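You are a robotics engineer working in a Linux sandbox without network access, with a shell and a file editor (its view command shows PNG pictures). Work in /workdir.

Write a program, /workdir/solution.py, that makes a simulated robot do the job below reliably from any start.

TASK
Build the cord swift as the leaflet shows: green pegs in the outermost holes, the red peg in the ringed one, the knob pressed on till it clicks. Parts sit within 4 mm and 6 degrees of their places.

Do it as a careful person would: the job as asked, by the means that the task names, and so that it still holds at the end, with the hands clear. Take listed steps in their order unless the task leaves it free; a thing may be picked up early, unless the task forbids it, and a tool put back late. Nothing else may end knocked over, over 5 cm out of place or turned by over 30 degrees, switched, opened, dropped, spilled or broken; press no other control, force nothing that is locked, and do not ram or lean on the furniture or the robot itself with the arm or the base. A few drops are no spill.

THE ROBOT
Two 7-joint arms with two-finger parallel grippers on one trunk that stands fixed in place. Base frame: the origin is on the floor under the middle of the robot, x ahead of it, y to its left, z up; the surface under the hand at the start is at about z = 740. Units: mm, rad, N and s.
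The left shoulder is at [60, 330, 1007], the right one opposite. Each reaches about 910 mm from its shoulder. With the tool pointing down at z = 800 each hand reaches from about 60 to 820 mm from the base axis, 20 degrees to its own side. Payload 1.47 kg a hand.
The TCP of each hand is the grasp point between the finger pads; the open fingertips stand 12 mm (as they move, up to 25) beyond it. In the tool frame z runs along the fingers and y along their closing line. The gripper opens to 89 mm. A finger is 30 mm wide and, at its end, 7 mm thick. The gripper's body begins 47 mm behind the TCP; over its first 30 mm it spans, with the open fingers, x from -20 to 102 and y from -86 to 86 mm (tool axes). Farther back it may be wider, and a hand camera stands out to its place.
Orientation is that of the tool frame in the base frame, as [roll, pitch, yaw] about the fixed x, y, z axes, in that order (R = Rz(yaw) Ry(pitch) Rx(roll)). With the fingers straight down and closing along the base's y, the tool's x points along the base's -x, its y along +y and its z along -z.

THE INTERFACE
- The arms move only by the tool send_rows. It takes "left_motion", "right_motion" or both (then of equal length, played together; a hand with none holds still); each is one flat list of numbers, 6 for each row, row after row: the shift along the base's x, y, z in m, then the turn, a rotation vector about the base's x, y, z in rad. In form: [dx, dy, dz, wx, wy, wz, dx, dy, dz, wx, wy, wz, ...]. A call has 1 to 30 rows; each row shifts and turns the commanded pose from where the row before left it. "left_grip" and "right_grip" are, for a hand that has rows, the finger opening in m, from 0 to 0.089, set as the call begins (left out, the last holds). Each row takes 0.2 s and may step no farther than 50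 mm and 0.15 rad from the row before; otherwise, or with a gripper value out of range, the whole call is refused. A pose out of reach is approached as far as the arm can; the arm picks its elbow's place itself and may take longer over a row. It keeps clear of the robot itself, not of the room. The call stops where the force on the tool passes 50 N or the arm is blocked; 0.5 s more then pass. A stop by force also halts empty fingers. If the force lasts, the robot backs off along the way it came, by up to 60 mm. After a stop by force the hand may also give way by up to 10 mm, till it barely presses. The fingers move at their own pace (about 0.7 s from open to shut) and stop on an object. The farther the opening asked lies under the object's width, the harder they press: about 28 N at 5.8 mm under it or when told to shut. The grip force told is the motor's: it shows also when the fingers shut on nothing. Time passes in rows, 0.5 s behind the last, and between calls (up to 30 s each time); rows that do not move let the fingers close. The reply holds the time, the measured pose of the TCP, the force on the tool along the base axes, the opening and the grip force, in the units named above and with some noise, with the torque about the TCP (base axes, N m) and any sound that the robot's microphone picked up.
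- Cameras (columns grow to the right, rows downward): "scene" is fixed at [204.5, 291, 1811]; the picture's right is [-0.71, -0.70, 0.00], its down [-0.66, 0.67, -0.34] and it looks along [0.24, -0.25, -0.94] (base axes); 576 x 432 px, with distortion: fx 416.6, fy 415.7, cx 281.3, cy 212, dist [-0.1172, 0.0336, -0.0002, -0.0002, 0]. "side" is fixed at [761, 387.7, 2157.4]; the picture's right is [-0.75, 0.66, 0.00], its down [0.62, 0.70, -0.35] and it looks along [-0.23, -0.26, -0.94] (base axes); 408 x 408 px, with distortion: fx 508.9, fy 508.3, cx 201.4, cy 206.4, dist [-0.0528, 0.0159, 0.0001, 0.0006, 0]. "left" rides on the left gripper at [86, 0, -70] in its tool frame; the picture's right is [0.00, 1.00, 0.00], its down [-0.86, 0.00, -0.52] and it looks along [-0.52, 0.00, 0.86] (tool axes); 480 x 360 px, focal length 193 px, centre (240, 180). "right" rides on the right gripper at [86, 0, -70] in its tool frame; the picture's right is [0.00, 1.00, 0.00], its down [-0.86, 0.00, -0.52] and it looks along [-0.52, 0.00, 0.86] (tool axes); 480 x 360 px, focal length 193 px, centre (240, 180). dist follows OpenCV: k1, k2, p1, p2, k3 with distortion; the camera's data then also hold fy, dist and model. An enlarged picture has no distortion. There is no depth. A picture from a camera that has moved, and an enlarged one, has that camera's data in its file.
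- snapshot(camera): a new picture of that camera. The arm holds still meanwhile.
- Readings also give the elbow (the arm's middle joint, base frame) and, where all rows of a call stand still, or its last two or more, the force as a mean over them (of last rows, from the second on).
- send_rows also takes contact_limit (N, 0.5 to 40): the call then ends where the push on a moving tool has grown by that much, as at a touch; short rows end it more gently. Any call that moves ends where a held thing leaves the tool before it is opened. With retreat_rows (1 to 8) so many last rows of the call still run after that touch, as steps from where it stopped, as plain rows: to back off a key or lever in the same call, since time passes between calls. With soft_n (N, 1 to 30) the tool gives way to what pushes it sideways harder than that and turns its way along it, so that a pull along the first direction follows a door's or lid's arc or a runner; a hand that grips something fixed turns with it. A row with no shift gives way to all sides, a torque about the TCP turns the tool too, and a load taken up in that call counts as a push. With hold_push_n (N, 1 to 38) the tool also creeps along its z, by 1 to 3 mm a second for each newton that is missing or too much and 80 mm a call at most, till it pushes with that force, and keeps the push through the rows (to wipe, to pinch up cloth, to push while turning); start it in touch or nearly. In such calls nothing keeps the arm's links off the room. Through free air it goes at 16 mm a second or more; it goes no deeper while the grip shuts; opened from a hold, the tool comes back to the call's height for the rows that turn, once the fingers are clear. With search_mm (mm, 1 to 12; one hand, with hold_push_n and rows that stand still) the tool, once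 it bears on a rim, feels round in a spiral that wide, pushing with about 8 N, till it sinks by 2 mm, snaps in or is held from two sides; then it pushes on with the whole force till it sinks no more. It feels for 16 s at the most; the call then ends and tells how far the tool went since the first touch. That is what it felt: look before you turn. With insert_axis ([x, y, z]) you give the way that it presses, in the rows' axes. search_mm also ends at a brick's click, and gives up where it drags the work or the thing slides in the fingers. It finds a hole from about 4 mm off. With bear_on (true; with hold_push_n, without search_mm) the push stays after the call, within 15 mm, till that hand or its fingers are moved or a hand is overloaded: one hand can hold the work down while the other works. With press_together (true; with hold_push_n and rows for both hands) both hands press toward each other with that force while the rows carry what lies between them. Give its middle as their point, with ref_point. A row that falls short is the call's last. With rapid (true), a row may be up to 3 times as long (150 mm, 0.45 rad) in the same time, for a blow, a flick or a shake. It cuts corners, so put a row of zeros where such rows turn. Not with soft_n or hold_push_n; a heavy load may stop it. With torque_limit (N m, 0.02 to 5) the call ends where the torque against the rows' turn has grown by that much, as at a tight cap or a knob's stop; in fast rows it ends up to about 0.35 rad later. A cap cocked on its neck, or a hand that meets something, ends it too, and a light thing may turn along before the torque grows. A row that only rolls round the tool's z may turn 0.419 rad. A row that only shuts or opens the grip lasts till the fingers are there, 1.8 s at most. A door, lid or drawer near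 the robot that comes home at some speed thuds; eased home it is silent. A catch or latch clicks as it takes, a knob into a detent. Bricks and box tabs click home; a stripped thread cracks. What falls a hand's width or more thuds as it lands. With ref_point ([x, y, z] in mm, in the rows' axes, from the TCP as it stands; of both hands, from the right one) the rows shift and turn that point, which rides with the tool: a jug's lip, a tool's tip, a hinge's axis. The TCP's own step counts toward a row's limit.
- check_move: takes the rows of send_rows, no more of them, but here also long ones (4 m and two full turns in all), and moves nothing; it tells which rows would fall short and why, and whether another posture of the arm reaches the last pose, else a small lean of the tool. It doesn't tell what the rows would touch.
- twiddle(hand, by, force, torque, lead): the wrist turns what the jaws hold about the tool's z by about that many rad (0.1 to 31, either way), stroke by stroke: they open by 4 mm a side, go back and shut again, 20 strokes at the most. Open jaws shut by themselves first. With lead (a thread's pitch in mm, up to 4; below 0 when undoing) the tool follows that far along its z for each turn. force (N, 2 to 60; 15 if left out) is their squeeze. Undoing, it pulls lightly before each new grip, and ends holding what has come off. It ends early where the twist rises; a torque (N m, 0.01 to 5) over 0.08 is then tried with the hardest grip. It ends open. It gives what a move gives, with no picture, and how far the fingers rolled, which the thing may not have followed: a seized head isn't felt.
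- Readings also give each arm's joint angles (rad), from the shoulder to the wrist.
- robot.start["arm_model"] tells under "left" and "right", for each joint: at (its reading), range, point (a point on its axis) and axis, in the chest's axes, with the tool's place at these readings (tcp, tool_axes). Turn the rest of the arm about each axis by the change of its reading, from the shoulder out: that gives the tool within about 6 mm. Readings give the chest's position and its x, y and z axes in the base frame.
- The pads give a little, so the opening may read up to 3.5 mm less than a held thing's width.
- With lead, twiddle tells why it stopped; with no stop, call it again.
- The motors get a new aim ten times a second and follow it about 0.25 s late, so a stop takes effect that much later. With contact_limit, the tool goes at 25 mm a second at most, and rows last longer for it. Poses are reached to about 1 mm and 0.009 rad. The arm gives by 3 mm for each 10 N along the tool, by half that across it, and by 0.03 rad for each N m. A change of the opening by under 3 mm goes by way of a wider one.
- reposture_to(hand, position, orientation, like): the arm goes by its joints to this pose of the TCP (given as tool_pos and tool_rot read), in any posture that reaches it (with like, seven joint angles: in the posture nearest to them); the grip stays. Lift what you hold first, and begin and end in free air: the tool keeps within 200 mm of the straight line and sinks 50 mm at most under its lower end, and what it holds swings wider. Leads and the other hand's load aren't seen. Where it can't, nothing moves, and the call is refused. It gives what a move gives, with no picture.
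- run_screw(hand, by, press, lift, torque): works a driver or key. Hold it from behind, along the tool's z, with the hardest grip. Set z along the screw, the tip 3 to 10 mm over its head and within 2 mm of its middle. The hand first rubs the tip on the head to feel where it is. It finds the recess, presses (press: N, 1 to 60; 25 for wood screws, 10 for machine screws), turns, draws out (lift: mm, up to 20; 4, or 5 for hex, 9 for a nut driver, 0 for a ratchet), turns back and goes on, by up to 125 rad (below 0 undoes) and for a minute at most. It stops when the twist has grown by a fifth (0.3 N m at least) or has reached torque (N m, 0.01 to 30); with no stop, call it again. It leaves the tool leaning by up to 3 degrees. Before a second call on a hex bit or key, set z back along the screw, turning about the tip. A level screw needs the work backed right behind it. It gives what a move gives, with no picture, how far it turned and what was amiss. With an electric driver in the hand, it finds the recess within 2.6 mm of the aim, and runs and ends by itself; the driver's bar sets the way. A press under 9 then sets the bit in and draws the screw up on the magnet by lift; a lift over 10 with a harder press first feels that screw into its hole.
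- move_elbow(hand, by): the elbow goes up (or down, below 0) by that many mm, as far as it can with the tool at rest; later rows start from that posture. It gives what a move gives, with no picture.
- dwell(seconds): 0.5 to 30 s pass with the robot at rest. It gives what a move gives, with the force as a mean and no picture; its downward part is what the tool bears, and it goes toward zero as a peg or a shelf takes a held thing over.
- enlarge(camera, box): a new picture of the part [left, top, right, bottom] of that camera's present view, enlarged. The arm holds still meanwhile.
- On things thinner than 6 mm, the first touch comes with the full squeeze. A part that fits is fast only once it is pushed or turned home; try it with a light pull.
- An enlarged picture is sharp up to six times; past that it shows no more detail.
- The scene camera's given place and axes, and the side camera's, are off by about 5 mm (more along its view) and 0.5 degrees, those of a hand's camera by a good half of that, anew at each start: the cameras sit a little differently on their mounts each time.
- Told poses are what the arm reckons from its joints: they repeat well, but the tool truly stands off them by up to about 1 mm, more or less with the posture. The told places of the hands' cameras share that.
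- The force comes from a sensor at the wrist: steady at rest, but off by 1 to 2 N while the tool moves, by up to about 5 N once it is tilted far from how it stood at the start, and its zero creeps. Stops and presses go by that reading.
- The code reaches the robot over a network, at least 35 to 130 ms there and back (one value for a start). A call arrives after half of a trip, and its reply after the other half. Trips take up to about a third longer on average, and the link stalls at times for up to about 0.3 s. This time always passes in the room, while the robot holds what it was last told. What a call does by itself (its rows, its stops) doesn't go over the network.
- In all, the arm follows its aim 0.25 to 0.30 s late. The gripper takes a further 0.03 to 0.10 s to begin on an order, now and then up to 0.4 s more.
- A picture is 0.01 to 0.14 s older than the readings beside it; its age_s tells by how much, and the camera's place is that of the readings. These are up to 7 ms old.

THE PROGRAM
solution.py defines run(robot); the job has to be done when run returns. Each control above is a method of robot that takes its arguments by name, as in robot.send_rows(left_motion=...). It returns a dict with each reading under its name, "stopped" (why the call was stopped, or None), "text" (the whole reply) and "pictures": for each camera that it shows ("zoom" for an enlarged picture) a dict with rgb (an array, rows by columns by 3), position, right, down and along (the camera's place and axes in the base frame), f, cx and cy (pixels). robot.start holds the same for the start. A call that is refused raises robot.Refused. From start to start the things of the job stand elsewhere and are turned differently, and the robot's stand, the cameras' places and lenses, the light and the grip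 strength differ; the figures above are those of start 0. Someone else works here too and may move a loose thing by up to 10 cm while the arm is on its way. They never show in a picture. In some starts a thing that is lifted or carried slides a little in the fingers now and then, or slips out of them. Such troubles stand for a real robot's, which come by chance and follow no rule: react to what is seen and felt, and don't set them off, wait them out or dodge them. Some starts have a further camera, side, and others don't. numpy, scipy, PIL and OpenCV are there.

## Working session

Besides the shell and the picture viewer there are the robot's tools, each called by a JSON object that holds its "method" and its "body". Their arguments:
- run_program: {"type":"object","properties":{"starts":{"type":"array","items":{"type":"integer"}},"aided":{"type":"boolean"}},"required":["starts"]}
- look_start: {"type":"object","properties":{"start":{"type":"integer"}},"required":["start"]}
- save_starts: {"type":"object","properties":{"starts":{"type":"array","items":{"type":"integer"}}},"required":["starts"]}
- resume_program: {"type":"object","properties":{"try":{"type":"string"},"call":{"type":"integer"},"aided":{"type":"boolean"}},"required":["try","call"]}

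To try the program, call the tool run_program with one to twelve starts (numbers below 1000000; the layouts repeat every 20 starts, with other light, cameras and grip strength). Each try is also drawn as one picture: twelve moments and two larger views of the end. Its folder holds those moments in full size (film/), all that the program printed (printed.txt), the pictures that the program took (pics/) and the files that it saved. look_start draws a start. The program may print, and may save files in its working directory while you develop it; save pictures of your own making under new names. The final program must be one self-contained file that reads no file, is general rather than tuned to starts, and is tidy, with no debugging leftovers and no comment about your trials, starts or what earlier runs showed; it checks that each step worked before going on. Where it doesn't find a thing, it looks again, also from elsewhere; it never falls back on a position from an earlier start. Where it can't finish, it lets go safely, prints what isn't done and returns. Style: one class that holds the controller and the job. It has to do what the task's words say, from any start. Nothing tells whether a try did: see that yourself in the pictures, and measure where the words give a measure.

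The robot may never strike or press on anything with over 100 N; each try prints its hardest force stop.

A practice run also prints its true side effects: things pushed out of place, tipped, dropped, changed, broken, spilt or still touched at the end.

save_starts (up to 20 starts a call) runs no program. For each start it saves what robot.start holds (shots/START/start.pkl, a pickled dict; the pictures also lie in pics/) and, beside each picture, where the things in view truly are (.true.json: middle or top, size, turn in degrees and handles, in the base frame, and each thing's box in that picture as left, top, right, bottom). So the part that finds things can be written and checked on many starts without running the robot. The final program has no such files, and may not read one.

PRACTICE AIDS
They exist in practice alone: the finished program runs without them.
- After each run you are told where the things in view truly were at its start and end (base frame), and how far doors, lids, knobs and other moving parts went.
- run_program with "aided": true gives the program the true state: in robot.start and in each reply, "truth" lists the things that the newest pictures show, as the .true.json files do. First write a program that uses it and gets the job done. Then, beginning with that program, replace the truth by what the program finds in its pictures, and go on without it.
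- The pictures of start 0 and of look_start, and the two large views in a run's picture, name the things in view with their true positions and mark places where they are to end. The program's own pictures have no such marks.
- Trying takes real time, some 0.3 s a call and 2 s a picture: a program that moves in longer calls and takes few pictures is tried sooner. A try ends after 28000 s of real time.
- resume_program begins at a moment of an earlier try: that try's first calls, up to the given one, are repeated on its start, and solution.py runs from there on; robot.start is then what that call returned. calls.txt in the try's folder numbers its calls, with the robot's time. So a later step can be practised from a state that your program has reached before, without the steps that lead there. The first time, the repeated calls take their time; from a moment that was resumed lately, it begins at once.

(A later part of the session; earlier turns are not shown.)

```bash
cd /workdir && cat > solution.py <<'EOF'
import numpy as np, cv2, pickle, time
from scipy.spatial.transform import Rotation
SHOULDER = {"left": np.array([60.0, 330.0, 1007.0]), "right": np.array([60.0, -330.0, 1007.0])}
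SIDE = {"left": 1, "right": -1}
def wrap(a): return (a + np.pi) % (2 * np.pi) - np.pi
def frame(p=(0,0,0), turn=(0,0,0)):
    T=np.eye(4); T[:3,:3]=Rotation.from_rotvec(turn).as_matrix(); T[:3,3]=p; return T
def tool_pose(p,yaw,tilt=0.0):
    return frame(p,(0,0,yaw))@frame(turn=(0,-tilt,0))@np.diag([1.,-1,-1,1])
def tool_yaw(T): return np.arctan2(T[0,1],-T[1,1])
def bearing(h,p): return np.arctan2(p[1]-SHOULDER[h][1],p[0]-SHOULDER[h][0])
class C:
    def __init__(s,robot):
        s.robot=robot; s.state=robot.start; s.aim={h:s.tool(h) for h in SIDE}; s.log=[]
    def tool(s,h):
        T=frame(s.state[h+'_tool_pos']); T[:3,:3]=Rotation.from_euler('xyz',s.state[h+'_tool_rot']).as_matrix(); return T
    def line(s,h,A,B,step=40):
        q7=SIDE[h]*s.state[h+'_joint angles'][6]
        a,b=bearing(h,A[:3,3]),bearing(h,B[:3,3])
        ya=a+q7+wrap(tool_yaw(A)-a-q7); yb=b+wrap(tool_yaw(B)-b)
        RA=Rotation.from_matrix((frame(turn=(0,0,-ya))@A)[:3,:3]); RB=Rotation.from_matrix((frame(turn=(0,0,-yb))@B)[:3,:3])
        w=(RB*RA.inv()).as_rotvec()
        n=int(max(np.linalg.norm(B[:3,3]-A[:3,3])/step,np.hypot(yb-ya,np.linalg.norm(w))/.14))+1
        out=[]
        for t in np.arange(1,n+1)/n:
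            T=frame(A[:3,3]*(1-t)+B[:3,3]*t,(0,0,ya+(yb-ya)*t))
            T[:3,:3]=T[:3,:3]@(Rotation.from_rotvec(w*t)*RA).as_matrix(); out.append(T)
        return out
    def go(s,h,B,**k):
        for _ in range(3):
            if s.go1(h,B,**k): return
    def go1(s,h,B,grip=None,step=40,still=0,**k):
        path=s.line(h,s.aim[h],B,step)+[B]*still
        for i in range(0,len(path),30):
            rows=[];A=s.aim[h]
            for T in path[i:i+30]:
                rows+=list((T[:3,3]-A[:3,3])/1000)+list(Rotation.from_matrix(T[:3,:3]@A[:3,:3].T).as_rotvec());A=T
            kw={h+'_motion':[float(x) for x in rows]}
            if grip is not None: kw[h+'_grip']=grip/1000
            s.state=s.robot.send_rows(**kw,**k); s.aim[h]=A
            M=s.tool(h)
            if s.state['stopped'] or np.linalg.norm(M[:3,3]-A[:3,3])>4:
                print('SHORT',h,s.state['stopped'],M[:3,3],A[:3,3],s.state[h+'_joint angles']); s.aim[h]=M; return False
        return True
    def snap(s,h,tag,box=None):
        pic=s.robot.snapshot(camera=h)['pictures'][h] if box is None else s.robot.enlarge(camera=h,box=box)['pictures']['zoom']
        s.log.append(dict(tag=tag,hand=h,pic=pic,state={k:v for k,v in s.state.items() if k not in('pictures','text')}))
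    def home(s,h):
        T=s.aim[h]; p=T[:3,3]; b=bearing(h,p); S=SHOULDER[h]
        if abs(p[1])>400:
            s.go(h,frame([-50*np.cos(b),-50*np.sin(b),20])@T)
            T=s.aim[h]; B=frame(S)@frame(turn=(0,0,-b))@frame(-S)@T; B[0,3]=370
            s.go(h,B)
        s.go(h,tool_pose([400,SIDE[h]*290,1080],0,0))
        s.go(h,tool_pose([540,SIDE[h]*300,1060],0,0))
        q=s.state[h+'_joint angles']
        if abs(q[2])>1 or abs(q[1])>.15:
            s.state=s.robot.move_elbow(hand=h,by=80); q1=s.state[h+'_joint angles']
            s.state=s.robot.reposture_to(hand=h,position=s.state[h+'_tool_pos'],orientation=s.state[h+'_tool_rot'],like=[0,0,0,1.7,0,1.6,0]); s.aim[h]=s.tool(h)
            print(h,q,q1,s.state[h+'_joint angles'])
def run(robot):
    c=C(robot)
    for h,k in SIDE.items():
        c.home(h); c.snap(h,'s0')
        c.go(h,tool_pose([560,k*300,1080],0,.5),still=1); c.snap(h,'s1'); c.snap(h,'f0',[80,190,200,280]); c.snap(h,'f1',[280,190,400,280])
        c.go(h,tool_pose([560,k*60,1080],0,.25),still=1); c.snap(h,'s2')
        c.go(h,tool_pose([350,k*320,1060],0,0))
    print(list(c.state['pictures']),c.state['left_elbow'],c.state['right_elbow'])
    pickle.dump(c.log,open('log.pkl','wb'))
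EOF
```

```text
(no output)
```

{"method": "run_program", "body": {"starts": [1,2,3,4,9,10,11,12,14,15,17,18]}}

```text
start 1: the program ran to its end; ended at 28 s after 20 calls; force stops 0; side effects: none; picture: runs/010_start1/film.png
truly, at the start (base frame, mm): pale swift foot middle [706.0, -16.0, 754.0], turned -176.0 degrees; dark swift foot middle [598.0, 224.0, 754.0], turned 6.0 degrees; white spacer middle [746.0, 125.0, 750.0], turned 178.0 degrees; pale swift arm middle [720.0, 392.0, 750.0], turned -22.0 degrees; dark swift arm middle [655.0, -146.0, 750.0], turned -10.0 degrees; long green peg middle [484.0, -255.0, 803.0], turned -107.0 degrees; long green peg middle [530.0, -269.0, 803.0], turned -107.0 degrees; long green peg middle [622.0, -298.0, 803.0], turned -107.0 degrees; long green peg middle [668.0, -312.0, 803.0], turned -107.0 degrees; short red peg middle [576.0, -283.0, 778.0], turned -107.0 degrees; brass collar middle [522.0, 146.0, 745.0], turned -67.0 degrees; steel axle middle [714.0, -326.0, 792.0], turned -107.0 degrees; yellow ball knob middle [627.0, 53.0, 754.0], turned -49.0 degrees; peg block middle [599.0, -291.0, 754.0], turned -17.0 degrees
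truly, at the end (base frame, mm): pale swift foot middle [706.0, -16.0, 754.0], turned -176.0 degrees; dark swift foot middle [598.0, 224.0, 754.0], turned 6.0 degrees; white spacer middle [746.0, 125.0, 750.0], turned 178.0 degrees; pale swift arm middle [720.0, 392.0, 750.0], turned -22.0 degrees; dark swift arm middle [655.0, -146.0, 750.0], turned -10.0 degrees; long green peg middle [484.0, -255.0, 803.0], turned -107.0 degrees; long green peg middle [530.0, -269.0, 803.0], turned -107.0 degrees; long green peg middle [622.0, -298.0, 803.0], turned -107.0 degrees; long green peg middle [668.0, -312.0, 803.0], turned -107.0 degrees; short red peg middle [576.0, -283.0, 778.0], turned -107.0 degrees; brass collar middle [522.0, 146.0, 745.0], turned -67.0 degrees; steel axle middle [714.0, -326.0, 792.0], turned -107.0 degrees; yellow ball knob middle [627.0, 53.0, 754.0], turned -49.0 degrees; peg block middle [599.0, -291.0, 754.0], turned -17.0 degrees
[] [-74.1, 347.0, 1271.9] [-58.1, -439.9, 1256.9]

start 2: the program ran to its end; ended at 26 s after 20 calls; force stops 0; side effects: none; picture: runs/010_start2/film.png
truly, at the start (base frame, mm): pale swift foot middle [651.0, 76.0, 754.0], turned -82.0 degrees; dark swift foot middle [651.0, 543.0, 754.0], turned -1.0 degrees; white spacer middle [612.0, 347.0, 750.0], turned -174.0 degrees; pale swift arm middle [656.0, 452.0, 750.0], turned 10.0 degrees; dark swift arm middle [749.0, 59.0, 750.0], turned -89.0 degrees; long green peg middle [490.0, -205.0, 803.0], turned -109.0 degrees; long green peg middle [536.0, -220.0, 803.0], turned -109.0 degrees; long green peg middle [627.0, -251.0, 803.0], turned -109.0 degrees; long green peg middle [672.0, -266.0, 803.0], turned -109.0 degrees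; short red peg middle [581.0, -235.0, 778.0], turned -109.0 degrees; brass collar middle [619.0, -116.0, 745.0], turned -100.0 degrees; steel axle middle [717.0, -281.0, 792.0], turned -109.0 degrees; yellow ball knob middle [552.0, -11.0, 754.0], turned 12.0 degrees; peg block middle [604.0, -243.0, 754.0], turned -19.0 degrees
truly, at the end (base frame, mm): pale swift foot middle [651.0, 76.0, 754.0], turned -82.0 degrees; dark swift foot middle [651.0, 543.0, 754.0], turned -1.0 degrees; white spacer middle [612.0, 347.0, 750.0], turned -174.0 degrees; pale swift arm middle [656.0, 452.0, 750.0], turned 10.0 degrees; dark swift arm middle [749.0, 59.0, 750.0], turned -89.0 degrees; long green peg middle [490.0, -205.0, 803.0], turned -109.0 degrees; long green peg middle [536.0, -220.0, 803.0], turned -109.0 degrees; long green peg middle [627.0, -251.0, 803.0], turned -109.0 degrees; long green peg middle [672.0, -266.0, 803.0], turned -109.0 degrees; short red peg middle [581.0, -235.0, 778.0], turned -109.0 degrees; brass collar middle [619.0, -116.0, 745.0], turned -100.0 degrees; steel axle middle [717.0, -281.0, 792.0], turned -109.0 degrees; yellow ball knob middle [552.0, -11.0, 754.0], turned 12.0 degrees; peg block middle [604.0, -243.0, 754.0], turned -19.0 degrees
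[] [-74.8, 337.0, 1271.8] [-73.1, -377.2, 1269.2]

start 3: the program ran to its end; ended at 28 s after 20 calls; force stops 0; side effects: none; picture: runs/010_start3/film.png
truly, at the start (base frame, mm): pale swift foot middle [652.0, 164.0, 754.0], turned 3.0 degrees; dark swift foot middle [657.0, 269.0, 754.0], turned -3.0 degrees; white spacer middle [487.0, 69.0, 750.0], turned -28.0 degrees; pale swift arm middle [705.0, 440.0, 750.0], turned -177.0 degrees; dark swift arm middle [678.0, -163.0, 750.0], turned -4.0 degrees; long green peg middle [506.0, -243.0, 803.0], turned -89.0 degrees; long green peg middle [554.0, -242.0, 803.0], turned -89.0 degrees; long green peg middle [650.0, -241.0, 803.0], turned -89.0 degrees; long green peg middle [698.0, -241.0, 803.0], turned -89.0 degrees; short red peg middle [602.0, -242.0, 778.0], turned -89.0 degrees; brass collar middle [796.0, 52.0, 745.0], turned -25.0 degrees; steel axle middle [746.0, -240.0, 792.0], turned -89.0 degrees; yellow ball knob middle [533.0, -383.0, 754.0], turned -172.0 degrees; peg block middle [626.0, -241.0, 754.0], turned 1.0 degrees
truly, at the end (base frame, mm): pale swift foot middle [652.0, 164.0, 754.0], turned 3.0 degrees; dark swift foot middle [657.0, 269.0, 754.0], turned -3.0 degrees; white spacer middle [487.0, 69.0, 750.0], turned -28.0 degrees; pale swift arm middle [705.0, 440.0, 750.0], turned -177.0 degrees; dark swift arm middle [678.0, -163.0, 750.0], turned -4.0 degrees; long green peg middle [506.0, -243.0, 803.0], turned -89.0 degrees; long green peg middle [554.0, -242.0, 803.0], turned -89.0 degrees; long green peg middle [650.0, -241.0, 803.0], turned -89.0 degrees; long green peg middle [698.0, -241.0, 803.0], turned -89.0 degrees; short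 red peg middle [602.0, -242.0, 778.0], turned -89.0 degrees; brass collar middle [796.0, 52.0, 745.0], turned -25.0 degrees; steel axle middle [746.0, -240.0, 792.0], turned -89.0 degrees; yellow ball knob middle [533.0, -383.0, 754.0], turned -172.0 degrees; peg block middle [626.0, -241.0, 754.0], turned 1.0 degrees
[] [-73.1, 345.9, 1272.9] [-58.1, -435.1, 1258.8]

start 4: the program ran to its end; ended at 30 s after 20 calls; force stops 0; side effects: none; picture: runs/010_start4/film.png
truly, at the start (base frame, mm): pale swift foot middle [512.0, 41.0, 754.0], turned -88.0 degrees; dark swift foot middle [477.0, 271.0, 754.0], turned -4.0 degrees; white spacer middle [328.0, 19.0, 750.0], turned -178.0 degrees; pale swift arm middle [488.0, 422.0, 750.0], turned 171.0 degrees; dark swift arm middle [420.0, 41.0, 750.0], turned -80.0 degrees; long green peg middle [429.0, -265.0, 803.0], turned -107.0 degrees; long green peg middle [475.0, -279.0, 803.0], turned -107.0 degrees; long green peg middle [567.0, -307.0, 803.0], turned -107.0 degrees; long green peg middle [613.0, -322.0, 803.0], turned -107.0 degrees; short red peg middle [521.0, -293.0, 778.0], turned -107.0 degrees; brass collar middle [502.0, 340.0, 745.0], turned 60.0 degrees; steel axle middle [659.0, -336.0, 792.0], turned -107.0 degrees; yellow ball knob middle [621.0, -49.0, 754.0], turned 0.0 degrees; peg block middle [544.0, -300.0, 754.0], turned -17.0 degrees
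truly, at the end (base frame, mm): pale swift foot middle [512.0, 41.0, 754.0], turned -88.0 degrees; dark swift foot middle [477.0, 271.0, 754.0], turned -4.0 degrees; white spacer middle [328.0, 19.0, 750.0], turned -178.0 degrees; pale swift arm middle [488.0, 422.0, 750.0], turned 171.0 degrees; dark swift arm middle [420.0, 41.0, 750.0], turned -80.0 degrees; long green peg middle [429.0, -265.0, 803.0], turned -107.0 degrees; long green peg middle [475.0, -279.0, 803.0], turned -107.0 degrees; long green peg middle [567.0, -307.0, 803.0], turned -107.0 degrees; long green peg middle [613.0, -322.0, 803.0], turned -107.0 degrees; short red peg middle [521.0, -293.0, 778.0], turned -107.0 degrees; brass collar middle [502.0, 340.0, 745.0], turned 60.0 degrees; steel axle middle [659.0, -336.0, 792.0], turned -107.0 degrees; yellow ball knob middle [621.0, -49.0, 754.0], turned 0.0 degrees; peg block middle [544.0, -300.0, 754.0], turned -17.0 degrees
[] [-75.1, 336.0, 1271.9] [-60.1, -434.0, 1259.0]

start 9: the program ran to its end; ended at 33 s after 22 calls; force stops 0; side effects: none; picture: runs/010_start9/film.png
truly, at the start (base frame, mm): pale swift foot middle [570.0, -126.0, 754.0], turned -162.0 degrees; dark swift foot middle [652.0, 261.0, 754.0], turned -6.0 degrees; white spacer middle [634.0, 48.0, 750.0], turned -66.0 degrees; pale swift arm middle [525.0, 393.0, 750.0], turned -15.0 degrees; dark swift arm middle [580.0, -233.0, 750.0], turned 3.0 degrees; long green peg middle [462.0, -310.0, 803.0], turned -108.0 degrees; long green peg middle [508.0, -325.0, 803.0], turned -108.0 degrees; long green peg middle [599.0, -355.0, 803.0], turned -108.0 degrees; long green peg middle [644.0, -370.0, 803.0], turned -108.0 degrees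; short red peg middle [553.0, -340.0, 778.0], turned -108.0 degrees; brass collar middle [561.0, 89.0, 745.0], turned -77.0 degrees; steel axle middle [690.0, -385.0, 792.0], turned -108.0 degrees; yellow ball knob middle [418.0, 60.0, 754.0], turned 80.0 degrees
truly, at the end (base frame, mm): pale swift foot middle [570.0, -126.0, 754.0], turned -162.0 degrees; dark swift foot middle [652.0, 261.0, 754.0], turned -6.0 degrees; white spacer middle [634.0, 48.0, 750.0], turned -66.0 degrees; pale swift arm middle [525.0, 393.0, 750.0], turned -15.0 degrees; dark swift arm middle [580.0, -233.0, 750.0], turned 3.0 degrees; long green peg middle [462.0, -310.0, 803.0], turned -108.0 degrees; long green peg middle [508.0, -325.0, 803.0], turned -108.0 degrees; long green peg middle [599.0, -355.0, 803.0], turned -108.0 degrees; long green peg middle [644.0, -370.0, 803.0], turned -108.0 degrees; short red peg middle [553.0, -340.0, 778.0], turned -108.0 degrees; brass collar middle [561.0, 89.0, 745.0], turned -77.0 degrees; steel axle middle [690.0, -385.0, 792.0], turned -108.0 degrees; yellow ball knob middle [418.0, 60.0, 754.0], turned 80.0 degrees; peg block middle [576.0, -347.0, 754.0], turned -18.0 degrees
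[] [-74.0, 326.0, 1273.0] [-73.0, -362.0, 1271.1]

start 10: the program ran to its end; ended at 30 s after 20 calls; force stops 0; side effects: none; picture: runs/010_start10/film.png
truly, at the start (base frame, mm): pale swift foot middle [486.0, 182.0, 754.0], turned 177.0 degrees; dark swift foot middle [518.0, 303.0, 754.0], turned -14.0 degrees; white spacer middle [312.0, 264.0, 750.0], turned -74.0 degrees; pale swift arm middle [487.0, 495.0, 750.0], turned 141.0 degrees; dark swift arm middle [569.0, -23.0, 750.0], turned -127.0 degrees; long green peg middle [285.0, -238.0, 803.0], turned -87.0 degrees; long green peg middle [333.0, -235.0, 803.0], turned -87.0 degrees; long green peg middle [429.0, -231.0, 803.0], turned -87.0 degrees; long green peg middle [477.0, -229.0, 803.0], turned -87.0 degrees; short red peg middle [381.0, -233.0, 778.0], turned -87.0 degrees; brass collar middle [379.0, -113.0, 745.0], turned -122.0 degrees; steel axle middle [525.0, -226.0, 792.0], turned -87.0 degrees; yellow ball knob middle [423.0, -351.0, 754.0], turned 145.0 degrees; peg block middle [405.0, -232.0, 754.0], turned 3.0 degrees; cord swift leaflet middle [811.0, 128.0, 873.0], turned -90.0 degrees
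truly, at the end (base frame, mm): pale swift foot middle [486.0, 182.0, 754.0], turned 177.0 degrees; dark swift foot middle [518.0, 303.0, 754.0], turned -14.0 degrees; white spacer middle [312.0, 264.0, 750.0], turned -74.0 degrees; pale swift arm middle [487.0, 495.0, 750.0], turned 141.0 degrees; dark swift arm middle [569.0, -23.0, 750.0], turned -127.0 degrees; long green peg middle [285.0, -238.0, 803.0], turned -87.0 degrees; long green peg middle [333.0, -235.0, 803.0], turned -87.0 degrees; long green peg middle [429.0, -231.0, 803.0], turned -87.0 degrees; long green peg middle [477.0, -229.0, 803.0], turned -87.0 degrees; short red peg middle [381.0, -233.0, 778.0], turned -87.0 degrees; brass collar middle [379.0, -113.0, 745.0], turned -122.0 degrees; steel axle middle [525.0, -226.0, 792.0], turned -87.0 degrees; yellow ball knob middle [423.0, -351.0, 754.0], turned 145.0 degrees; peg block middle [405.0, -232.0, 754.0], turned 3.0 degrees
[] [-73.9, 340.0, 1273.0] [-59.0, -439.0, 1257.9]

start 11: the program ran to its end; ended at 32 s after 20 calls; force stops 0; side effects: none; picture: runs/010_start11/film.png
truly, at the start (base frame, mm): pale swift foot middle [567.0, 178.0, 754.0], turned 173.0 degrees; dark swift foot middle [612.0, 301.0, 754.0], turned 2.0 degrees; white spacer middle [581.0, 28.0, 750.0], turned 69.0 degrees; pale swift arm middle [577.0, 395.0, 750.0], turned 4.0 degrees; dark swift arm middle [658.0, -130.0, 750.0], turned -21.0 degrees; long green peg middle [468.0, -314.0, 803.0], turned -76.0 degrees; long green peg middle [514.0, -303.0, 803.0], turned -76.0 degrees; long green peg middle [608.0, -279.0, 803.0], turned -76.0 degrees; long green peg middle [654.0, -267.0, 803.0], turned -76.0 degrees;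 short red peg middle [561.0, -291.0, 778.0], turned -76.0 degrees; brass collar middle [486.0, 19.0, 745.0], turned 143.0 degrees; steel axle middle [701.0, -256.0, 792.0], turned -76.0 degrees; yellow ball knob middle [697.0, 11.0, 754.0], turned 36.0 degrees; peg block middle [584.0, -285.0, 754.0], turned 14.0 degrees; cord swift leaflet middle [916.0, 180.0, 873.0], turned -90.0 degrees
truly, at the end (base frame, mm): pale swift foot middle [567.0, 178.0, 754.0], turned 173.0 degrees; dark swift foot middle [612.0, 301.0, 754.0], turned 2.0 degrees; white spacer middle [581.0, 28.0, 750.0], turned 69.0 degrees; pale swift arm middle [577.0, 395.0, 750.0], turned 4.0 degrees; dark swift arm middle [658.0, -130.0, 750.0], turned -21.0 degrees; long green peg middle [468.0, -314.0, 803.0], turned -76.0 degrees; long green peg middle [514.0, -303.0, 803.0], turned -76.0 degrees; long green peg middle [608.0, -279.0, 803.0], turned -76.0 degrees; long green peg middle [654.0, -267.0, 803.0], turned -76.0 degrees; short red peg middle [561.0, -291.0, 778.0], turned -76.0 degrees; brass collar middle [486.0, 19.0, 745.0], turned 143.0 degrees; steel axle middle [701.0, -256.0, 792.0], turned -76.0 degrees; yellow ball knob middle [697.0, 11.0, 754.0], turned 36.0 degrees; peg block middle [584.0, -285.0, 754.0], turned 14.0 degrees
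[] [-43.1, 471.1, 1248.1] [-74.0, -370.1, 1270.1]

start 12: the program ran to its end; ended at 31 s after 22 calls; force stops 0; side effects: none; picture: runs/010_start12/film.png
truly, at the start (base frame, mm): pale swift foot middle [522.0, 152.0, 754.0], turned 93.0 degrees; dark swift foot middle [610.0, 330.0, 754.0], turned 0.0 degrees; white spacer middle [417.0, 89.0, 750.0], turned -102.0 degrees; pale swift arm middle [610.0, 458.0, 750.0], turned 1.0 degrees; dark swift arm middle [581.0, -135.0, 750.0], turned 175.0 degrees; long green peg middle [554.0, -221.0, 803.0], turned -100.0 degrees; long green peg middle [602.0, -230.0, 803.0], turned -100.0 degrees; long green peg middle [696.0, -247.0, 803.0], turned -100.0 degrees; long green peg middle [743.0, -256.0, 803.0], turned -100.0 degrees; short red peg middle [649.0, -238.0, 778.0], turned -100.0 degrees; brass collar middle [629.0, 34.0, 745.0], turned 20.0 degrees; steel axle middle [791.0, -264.0, 792.0], turned -100.0 degrees; yellow ball knob middle [755.0, 74.0, 754.0], turned 109.0 degrees
truly, at the end (base frame, mm): pale swift foot middle [522.0, 152.0, 754.0], turned 93.0 degrees; dark swift foot middle [610.0, 330.0, 754.0], turned 0.0 degrees; white spacer middle [417.0, 89.0, 750.0], turned -102.0 degrees; pale swift arm middle [610.0, 458.0, 750.0], turned 1.0 degrees; dark swift arm middle [581.0, -135.0, 750.0], turned 175.0 degrees; long green peg middle [554.0, -221.0, 803.0], turned -100.0 degrees; long green peg middle [602.0, -230.0, 803.0], turned -100.0 degrees; long green peg middle [696.0, -247.0, 803.0], turned -100.0 degrees; long green peg middle [743.0, -256.0, 803.0], turned -100.0 degrees; short red peg middle [649.0, -238.0, 778.0], turned -100.0 degrees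; brass collar middle [629.0, 34.0, 745.0], turned 20.0 degrees; steel axle middle [791.0, -264.0, 792.0], turned -100.0 degrees; yellow ball knob middle [755.0, 74.0, 754.0], turned 109.0 degrees
[] [-68.9, 394.1, 1267.9] [-76.0, -337.1, 1272.0]

start 14: the program ran to its end; ended at 30 s after 20 calls; force stops 0; side effects: none; picture: runs/010_start14/film.png
truly, at the start (base frame, mm): pale swift foot middle [582.0, 16.0, 754.0], turned -39.0 degrees; dark swift foot middle [542.0, 312.0, 754.0], turned 0.0 degrees; white spacer middle [412.0, 75.0, 750.0], turned 165.0 degrees; pale swift arm middle [497.0, 454.0, 750.0], turned -7.0 degrees; dark swift arm middle [485.0, -134.0, 750.0], turned 2.0 degrees; long green peg middle [484.0, -233.0, 803.0], turned -85.0 degrees; long green peg middle [531.0, -229.0, 803.0], turned -85.0 degrees; long green peg middle [627.0, -220.0, 803.0], turned -85.0 degrees; long green peg middle [675.0, -216.0, 803.0], turned -85.0 degrees; short red peg middle [579.0, -225.0, 778.0], turned -85.0 degrees; brass collar middle [520.0, 234.0, 745.0], turned 62.0 degrees; steel axle middle [723.0, -212.0, 792.0], turned -85.0 degrees; yellow ball knob middle [490.0, -354.0, 754.0], turned -170.0 degrees; peg block middle [603.0, -222.0, 754.0], turned 5.0 degrees
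truly, at the end (base frame, mm): pale swift foot middle [582.0, 16.0, 754.0], turned -39.0 degrees; dark swift foot middle [542.0, 312.0, 754.0], turned 0.0 degrees; white spacer middle [412.0, 75.0, 750.0], turned 165.0 degrees; pale swift arm middle [497.0, 454.0, 750.0], turned -7.0 degrees; dark swift arm middle [485.0, -134.0, 750.0], turned 2.0 degrees; long green peg middle [484.0, -233.0, 803.0], turned -85.0 degrees; long green peg middle [531.0, -229.0, 803.0], turned -85.0 degrees; long green peg middle [627.0, -220.0, 803.0], turned -85.0 degrees; long green peg middle [675.0, -216.0, 803.0], turned -85.0 degrees; short red peg middle [579.0, -225.0, 778.0], turned -85.0 degrees; brass collar middle [520.0, 234.0, 745.0], turned 62.0 degrees; steel axle middle [723.0, -212.0, 792.0], turned -85.0 degrees; yellow ball knob middle [490.0, -354.0, 754.0], turned -170.0 degrees; peg block middle [603.0, -222.0, 754.0], turned 5.0 degrees
[] [-74.1, 352.0, 1272.0] [-59.0, -430.2, 1260.8]

start 15: the program ran to its end; ended at 34 s after 22 calls; force stops 0; side effects: none; picture: runs/010_start15/film.png
truly, at the start (base frame, mm): pale swift foot middle [532.0, 136.0, 754.0], turned 98.0 degrees; dark swift foot middle [369.0, 241.0, 754.0], turned -65.0 degrees; white spacer middle [392.0, -120.0, 750.0], turned 166.0 degrees; pale swift arm middle [514.0, 453.0, 750.0], turned -165.0 degrees; dark swift arm middle [485.0, -223.0, 750.0], turned -179.0 degrees; long green peg middle [407.0, -315.0, 803.0], turned -88.0 degrees; long green peg middle [455.0, -313.0, 803.0], turned -88.0 degrees; long green peg middle [551.0, -310.0, 803.0], turned -88.0 degrees; long green peg middle [599.0, -308.0, 803.0], turned -88.0 degrees; short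 red peg middle [503.0, -312.0, 778.0], turned -88.0 degrees; brass collar middle [519.0, -119.0, 745.0], turned 77.0 degrees; steel axle middle [647.0, -306.0, 792.0], turned -88.0 degrees; yellow ball knob middle [432.0, 39.0, 754.0], turned -56.0 degrees; peg block middle [527.0, -311.0, 754.0], turned 2.0 degrees
truly, at the end (base frame, mm): pale swift foot middle [532.0, 136.0, 754.0], turned 98.0 degrees; dark swift foot middle [369.0, 241.0, 754.0], turned -65.0 degrees; white spacer middle [392.0, -120.0, 750.0], turned 166.0 degrees; pale swift arm middle [514.0, 453.0, 750.0], turned -165.0 degrees; dark swift arm middle [485.0, -223.0, 750.0], turned -179.0 degrees; long green peg middle [407.0, -315.0, 803.0], turned -88.0 degrees; long green peg middle [455.0, -313.0, 803.0], turned -88.0 degrees; long green peg middle [551.0, -310.0, 803.0], turned -88.0 degrees; long green peg middle [599.0, -308.0, 803.0], turned -88.0 degrees; short red peg middle [503.0, -312.0, 778.0], turned -88.0 degrees; brass collar middle [519.0, -119.0, 745.0], turned 77.0 degrees; steel axle middle [647.0, -306.0, 792.0], turned -88.0 degrees; yellow ball knob middle [432.0, 39.0, 754.0], turned -56.0 degrees; peg block middle [527.0, -311.0, 754.0], turned 2.0 degrees
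right [-2.281, -0.005, 2.342, 1.768, 0.003, 1.37, 0.059] [-2.281, -0.003, 2.342, 1.77, 0.002, 1.368, 0.061] [-2.279, -0.003, 2.34, 1.77, 0.002, 1.368, 0.059]
[] [-72.9, 371.0, 1270.0] [-38.0, -482.0, 1242.9]

start 17: the program ran to its end; ended at 29 s after 20 calls; force stops 0; side effects: none; picture: runs/010_start17/film.png
truly, at the start (base frame, mm): pale swift foot middle [609.0, 90.0, 754.0], turned -132.0 degrees; dark swift foot middle [759.0, 58.0, 754.0], turned -92.0 degrees; white spacer middle [447.0, 141.0, 750.0], turned -178.0 degrees; pale swift arm middle [611.0, 308.0, 750.0], turned -11.0 degrees; dark swift arm middle [577.0, -127.0, 750.0], turned -1.0 degrees; long green peg middle [595.0, -296.0, 803.0], turned -83.0 degrees; long green peg middle [642.0, -290.0, 803.0], turned -83.0 degrees; long green peg middle [738.0, -279.0, 803.0], turned -83.0 degrees; long green peg middle [785.0, -273.0, 803.0], turned -83.0 degrees; short red peg middle [690.0, -284.0, 778.0], turned -83.0 degrees; brass collar middle [498.0, -296.0, 745.0], turned 85.0 degrees; steel axle middle [833.0, -267.0, 792.0], turned -83.0 degrees; yellow ball knob middle [693.0, -188.0, 754.0], turned 107.0 degrees; peg block middle [714.0, -282.0, 754.0], turned 7.0 degrees
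truly, at the end (base frame, mm): pale swift foot middle [609.0, 90.0, 754.0], turned -132.0 degrees; dark swift foot middle [759.0, 58.0, 754.0], turned -92.0 degrees; white spacer middle [447.0, 141.0, 750.0], turned -178.0 degrees; pale swift arm middle [611.0, 308.0, 750.0], turned -11.0 degrees; dark swift arm middle [577.0, -127.0, 750.0], turned -1.0 degrees; long green peg middle [595.0, -296.0, 803.0], turned -83.0 degrees; long green peg middle [642.0, -290.0, 803.0], turned -83.0 degrees; long green peg middle [738.0, -279.0, 803.0], turned -83.0 degrees; long green peg middle [785.0, -273.0, 803.0], turned -83.0 degrees; short red peg middle [690.0, -284.0, 778.0], turned -83.0 degrees; brass collar middle [498.0, -296.0, 745.0], turned 85.0 degrees; steel axle middle [833.0, -267.0, 792.0], turned -83.0 degrees; yellow ball knob middle [693.0, -188.0, 754.0], turned 107.0 degrees
[] [-74.1, 348.9, 1271.9] [-63.9, -420.1, 1262.9]

start 18: the program ran to its end; ended at 32 s after 20 calls; force stops 0; side effects: none; picture: runs/010_start18/film.png
truly, at the start (base frame, mm): pale swift foot middle [651.0, 62.0, 754.0], turned 179.0 degrees; dark swift foot middle [689.0, 355.0, 754.0], turned 16.0 degrees; white spacer middle [660.0, 246.0, 750.0], turned -121.0 degrees; pale swift arm middle [643.0, 452.0, 750.0], turned -177.0 degrees; dark swift arm middle [633.0, -25.0, 750.0], turned -5.0 degrees; long green peg middle [434.0, -180.0, 803.0], turned -108.0 degrees; long green peg middle [480.0, -194.0, 803.0], turned -108.0 degrees; long green peg middle [571.0, -223.0, 803.0], turned -108.0 degrees; long green peg middle [617.0, -237.0, 803.0], turned -108.0 degrees; short red peg middle [525.0, -209.0, 778.0], turned -108.0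 degrees; brass collar middle [521.0, 357.0, 745.0], turned 80.0 degrees; steel axle middle [663.0, -252.0, 792.0], turned -108.0 degrees; yellow ball knob middle [714.0, 126.0, 754.0], turned -145.0 degrees; peg block middle [548.0, -216.0, 754.0], turned -18.0 degrees
truly, at the end (base frame, mm): pale swift foot middle [651.0, 62.0, 754.0], turned 179.0 degrees; dark swift foot middle [689.0, 355.0, 754.0], turned 16.0 degrees; white spacer middle [660.0, 246.0, 750.0], turned -121.0 degrees; pale swift arm middle [643.0, 452.0, 750.0], turned -177.0 degrees; dark swift arm middle [633.0, -25.0, 750.0], turned -5.0 degrees; long green peg middle [434.0, -180.0, 803.0], turned -108.0 degrees; long green peg middle [480.0, -194.0, 803.0], turned -108.0 degrees; long green peg middle [571.0, -223.0, 803.0], turned -108.0 degrees; long green peg middle [617.0, -237.0, 803.0], turned -108.0 degrees; short red peg middle [525.0, -209.0, 778.0], turned -108.0 degrees; brass collar middle [521.0, 357.0, 745.0], turned 80.0 degrees; steel axle middle [663.0, -252.0, 792.0], turned -108.0 degrees; yellow ball knob middle [714.0, 126.0, 754.0], turned -145.0 degrees; peg block middle [548.0, -216.0, 754.0], turned -18.0 degrees
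[] [-60.9, 429.0, 1260.2] [-68.9, -385.1, 1268.9]
```

```bash
cd /workdir && cp solution.py survey_run.py && python - <<'EOF'
s=open('solution.py').read()
s=s[:s.index('def run(robot)')]+'''def run(robot):
    c=C(robot)
    for h,k in SIDE.items():
        c.home(h); print(h,c.state[h+'_joint angles'])
        for p,like in (([580,k*330,1060],[0,.1,0,1.6,0,1.5,0]),([620,k*330,1060],[0,.3,0,1.4,0,1.4,0])):
            try:
                c.state=robot.reposture_to(hand=h,position=p,orientation=[3.14159,0,0],like=like); c.aim[h]=c.tool(h)
                print(c.state[h+'_joint angles'],c.state['clock'],c.state['text'][:100].replace('\\n',' '))
            except robot.Refused as e: print('refused',e)
        c.go(h,tool_pose([430,k*330,1080],0,0)); print(c.state[h+'_joint angles'],c.state[h+'_elbow'])
    r=robot.check_move(right_motion=[.3,0,-.2,0,0,0,.1,0,0,0,0,0]); print({k:v for k,v in r.items() if k!='pictures'})
'''
open('solution.py','w').write(s)
EOF
```

```text
(no output)
```

{"method": "run_program", "body": {"starts": [15]}}

```text
start 15: the program ran to its end; ended at 31 s after 13 calls; force stops 0; side effects: none; picture: runs/011_start15/film.png
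truly, at the start (base frame, mm): pale swift foot middle [532.0, 136.0, 754.0], turned 98.0 degrees; dark swift foot middle [369.0, 241.0, 754.0], turned -65.0 degrees; white spacer middle [392.0, -120.0, 750.0], turned 166.0 degrees; pale swift arm middle [514.0, 453.0, 750.0], turned -165.0 degrees; dark swift arm middle [485.0, -223.0, 750.0], turned -179.0 degrees; long green peg middle [407.0, -315.0, 803.0], turned -88.0 degrees; long green peg middle [455.0, -313.0, 803.0], turned -88.0 degrees; long green peg middle [551.0, -310.0, 803.0], turned -88.0 degrees; long green peg middle [599.0, -308.0, 803.0], turned -88.0 degrees; short red peg middle [503.0, -312.0, 778.0], turned -88.0 degrees; brass collar middle [519.0, -119.0, 745.0], turned 77.0 degrees; steel axle middle [647.0, -306.0, 792.0], turned -88.0 degrees; yellow ball knob middle [432.0, 39.0, 754.0], turned -56.0 degrees; peg block middle [527.0, -311.0, 754.0], turned 2.0 degrees
truly, at the end (base frame, mm): pale swift foot middle [532.0, 136.0, 754.0], turned 98.0 degrees; dark swift foot middle [369.0, 241.0, 754.0], turned -65.0 degrees; white spacer middle [392.0, -120.0, 750.0], turned 166.0 degrees; pale swift arm middle [514.0, 453.0, 750.0], turned -165.0 degrees; dark swift arm middle [485.0, -223.0, 750.0], turned -179.0 degrees; long green peg middle [407.0, -315.0, 803.0], turned -88.0 degrees; long green peg middle [455.0, -313.0, 803.0], turned -88.0 degrees; long green peg middle [551.0, -310.0, 803.0], turned -88.0 degrees; long green peg middle [599.0, -308.0, 803.0], turned -88.0 degrees; short red peg middle [503.0, -312.0, 778.0], turned -88.0 degrees; brass collar middle [519.0, -119.0, 745.0], turned 77.0 degrees; steel axle middle [647.0, -306.0, 792.0], turned -88.0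 degrees; yellow ball knob middle [432.0, 39.0, 754.0], turned -56.0 degrees; peg block middle [527.0, -311.0, 754.0], turned 2.0 degrees; battery charger middle [637.0, -720.0, 1103.0], turned -90.0 degrees
left [0.229, 0.0, -0.168, 1.77, 0.002, 1.372, 0.056]
[-0.002, 0.138, 0.002, 1.607, 0.0, 1.395, -0.003] 9.3 clock: 9.3 left_tool_pos: [579.4, 330.0, 1059.5] left_tool_rot: [3.14, 0.0, -0.003] left_ft_force: [
[-0.002, 0.293, 0.002, 1.403, 0.002, 1.447, -0.005] 10.4 clock: 10.4 left_tool_pos: [620.1, 330.2, 1059.7] left_tool_rot: [3.14, 0.002, -0.003] left_ft_force
[-0.002, -0.368, 0.002, 2.082, 0.0, 1.424, 0.003] [4.0, 329.9, 1299.1]
right [-2.271, -0.003, 2.33, 1.772, 0.005, 1.368, 0.059] [-2.269, 0.0, 2.332, 1.773, 0.002, 1.367, 0.061] [-2.269, 0.0, 2.33, 1.773, 0.002, 1.367, 0.061]
right [-2.269, 0.0, 2.33, 1.773, 0.002, 1.367, 0.061]
[-0.019, 0.143, 0.017, 1.599, 0.002, 1.4, 0.0] 27.6 clock: 27.6 left_tool_pos: [430.4, 330.0, 1080.1] left_tool_rot: [3.141, -0.004, 0.004] left_ft_forc
[-0.017, 0.297, 0.019, 1.396, -0.002, 1.452, 0.003] 28.6 clock: 28.6 left_tool_pos: [430.2, 330.0, 1080.1] left_tool_rot: [3.141, -0.004, 0.004] left_ft_forc
[-0.017, -0.37, 0.016, 2.087, 0.003, 1.421, -0.002] [3.2, -327.9, 1299.2]
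{'stopped': None, 'text': 'right hand would fall short: row 2 (row 2: the arm is stretched; short by 55.0 mm and 0.0 rad; no clear posture reaches the last pose from here; it does with the tool turned by [0.0, -0.524, 0.0] rad about the base axes)', 'right hand would fall short': 'row 2 (row 2: the arm is stretched; short by 55.0 mm and 0.0 rad; no clear posture reaches the last pose from here; it does with the tool turned by [0.0, -0.524, 0.0] rad about the base axes)'}
```

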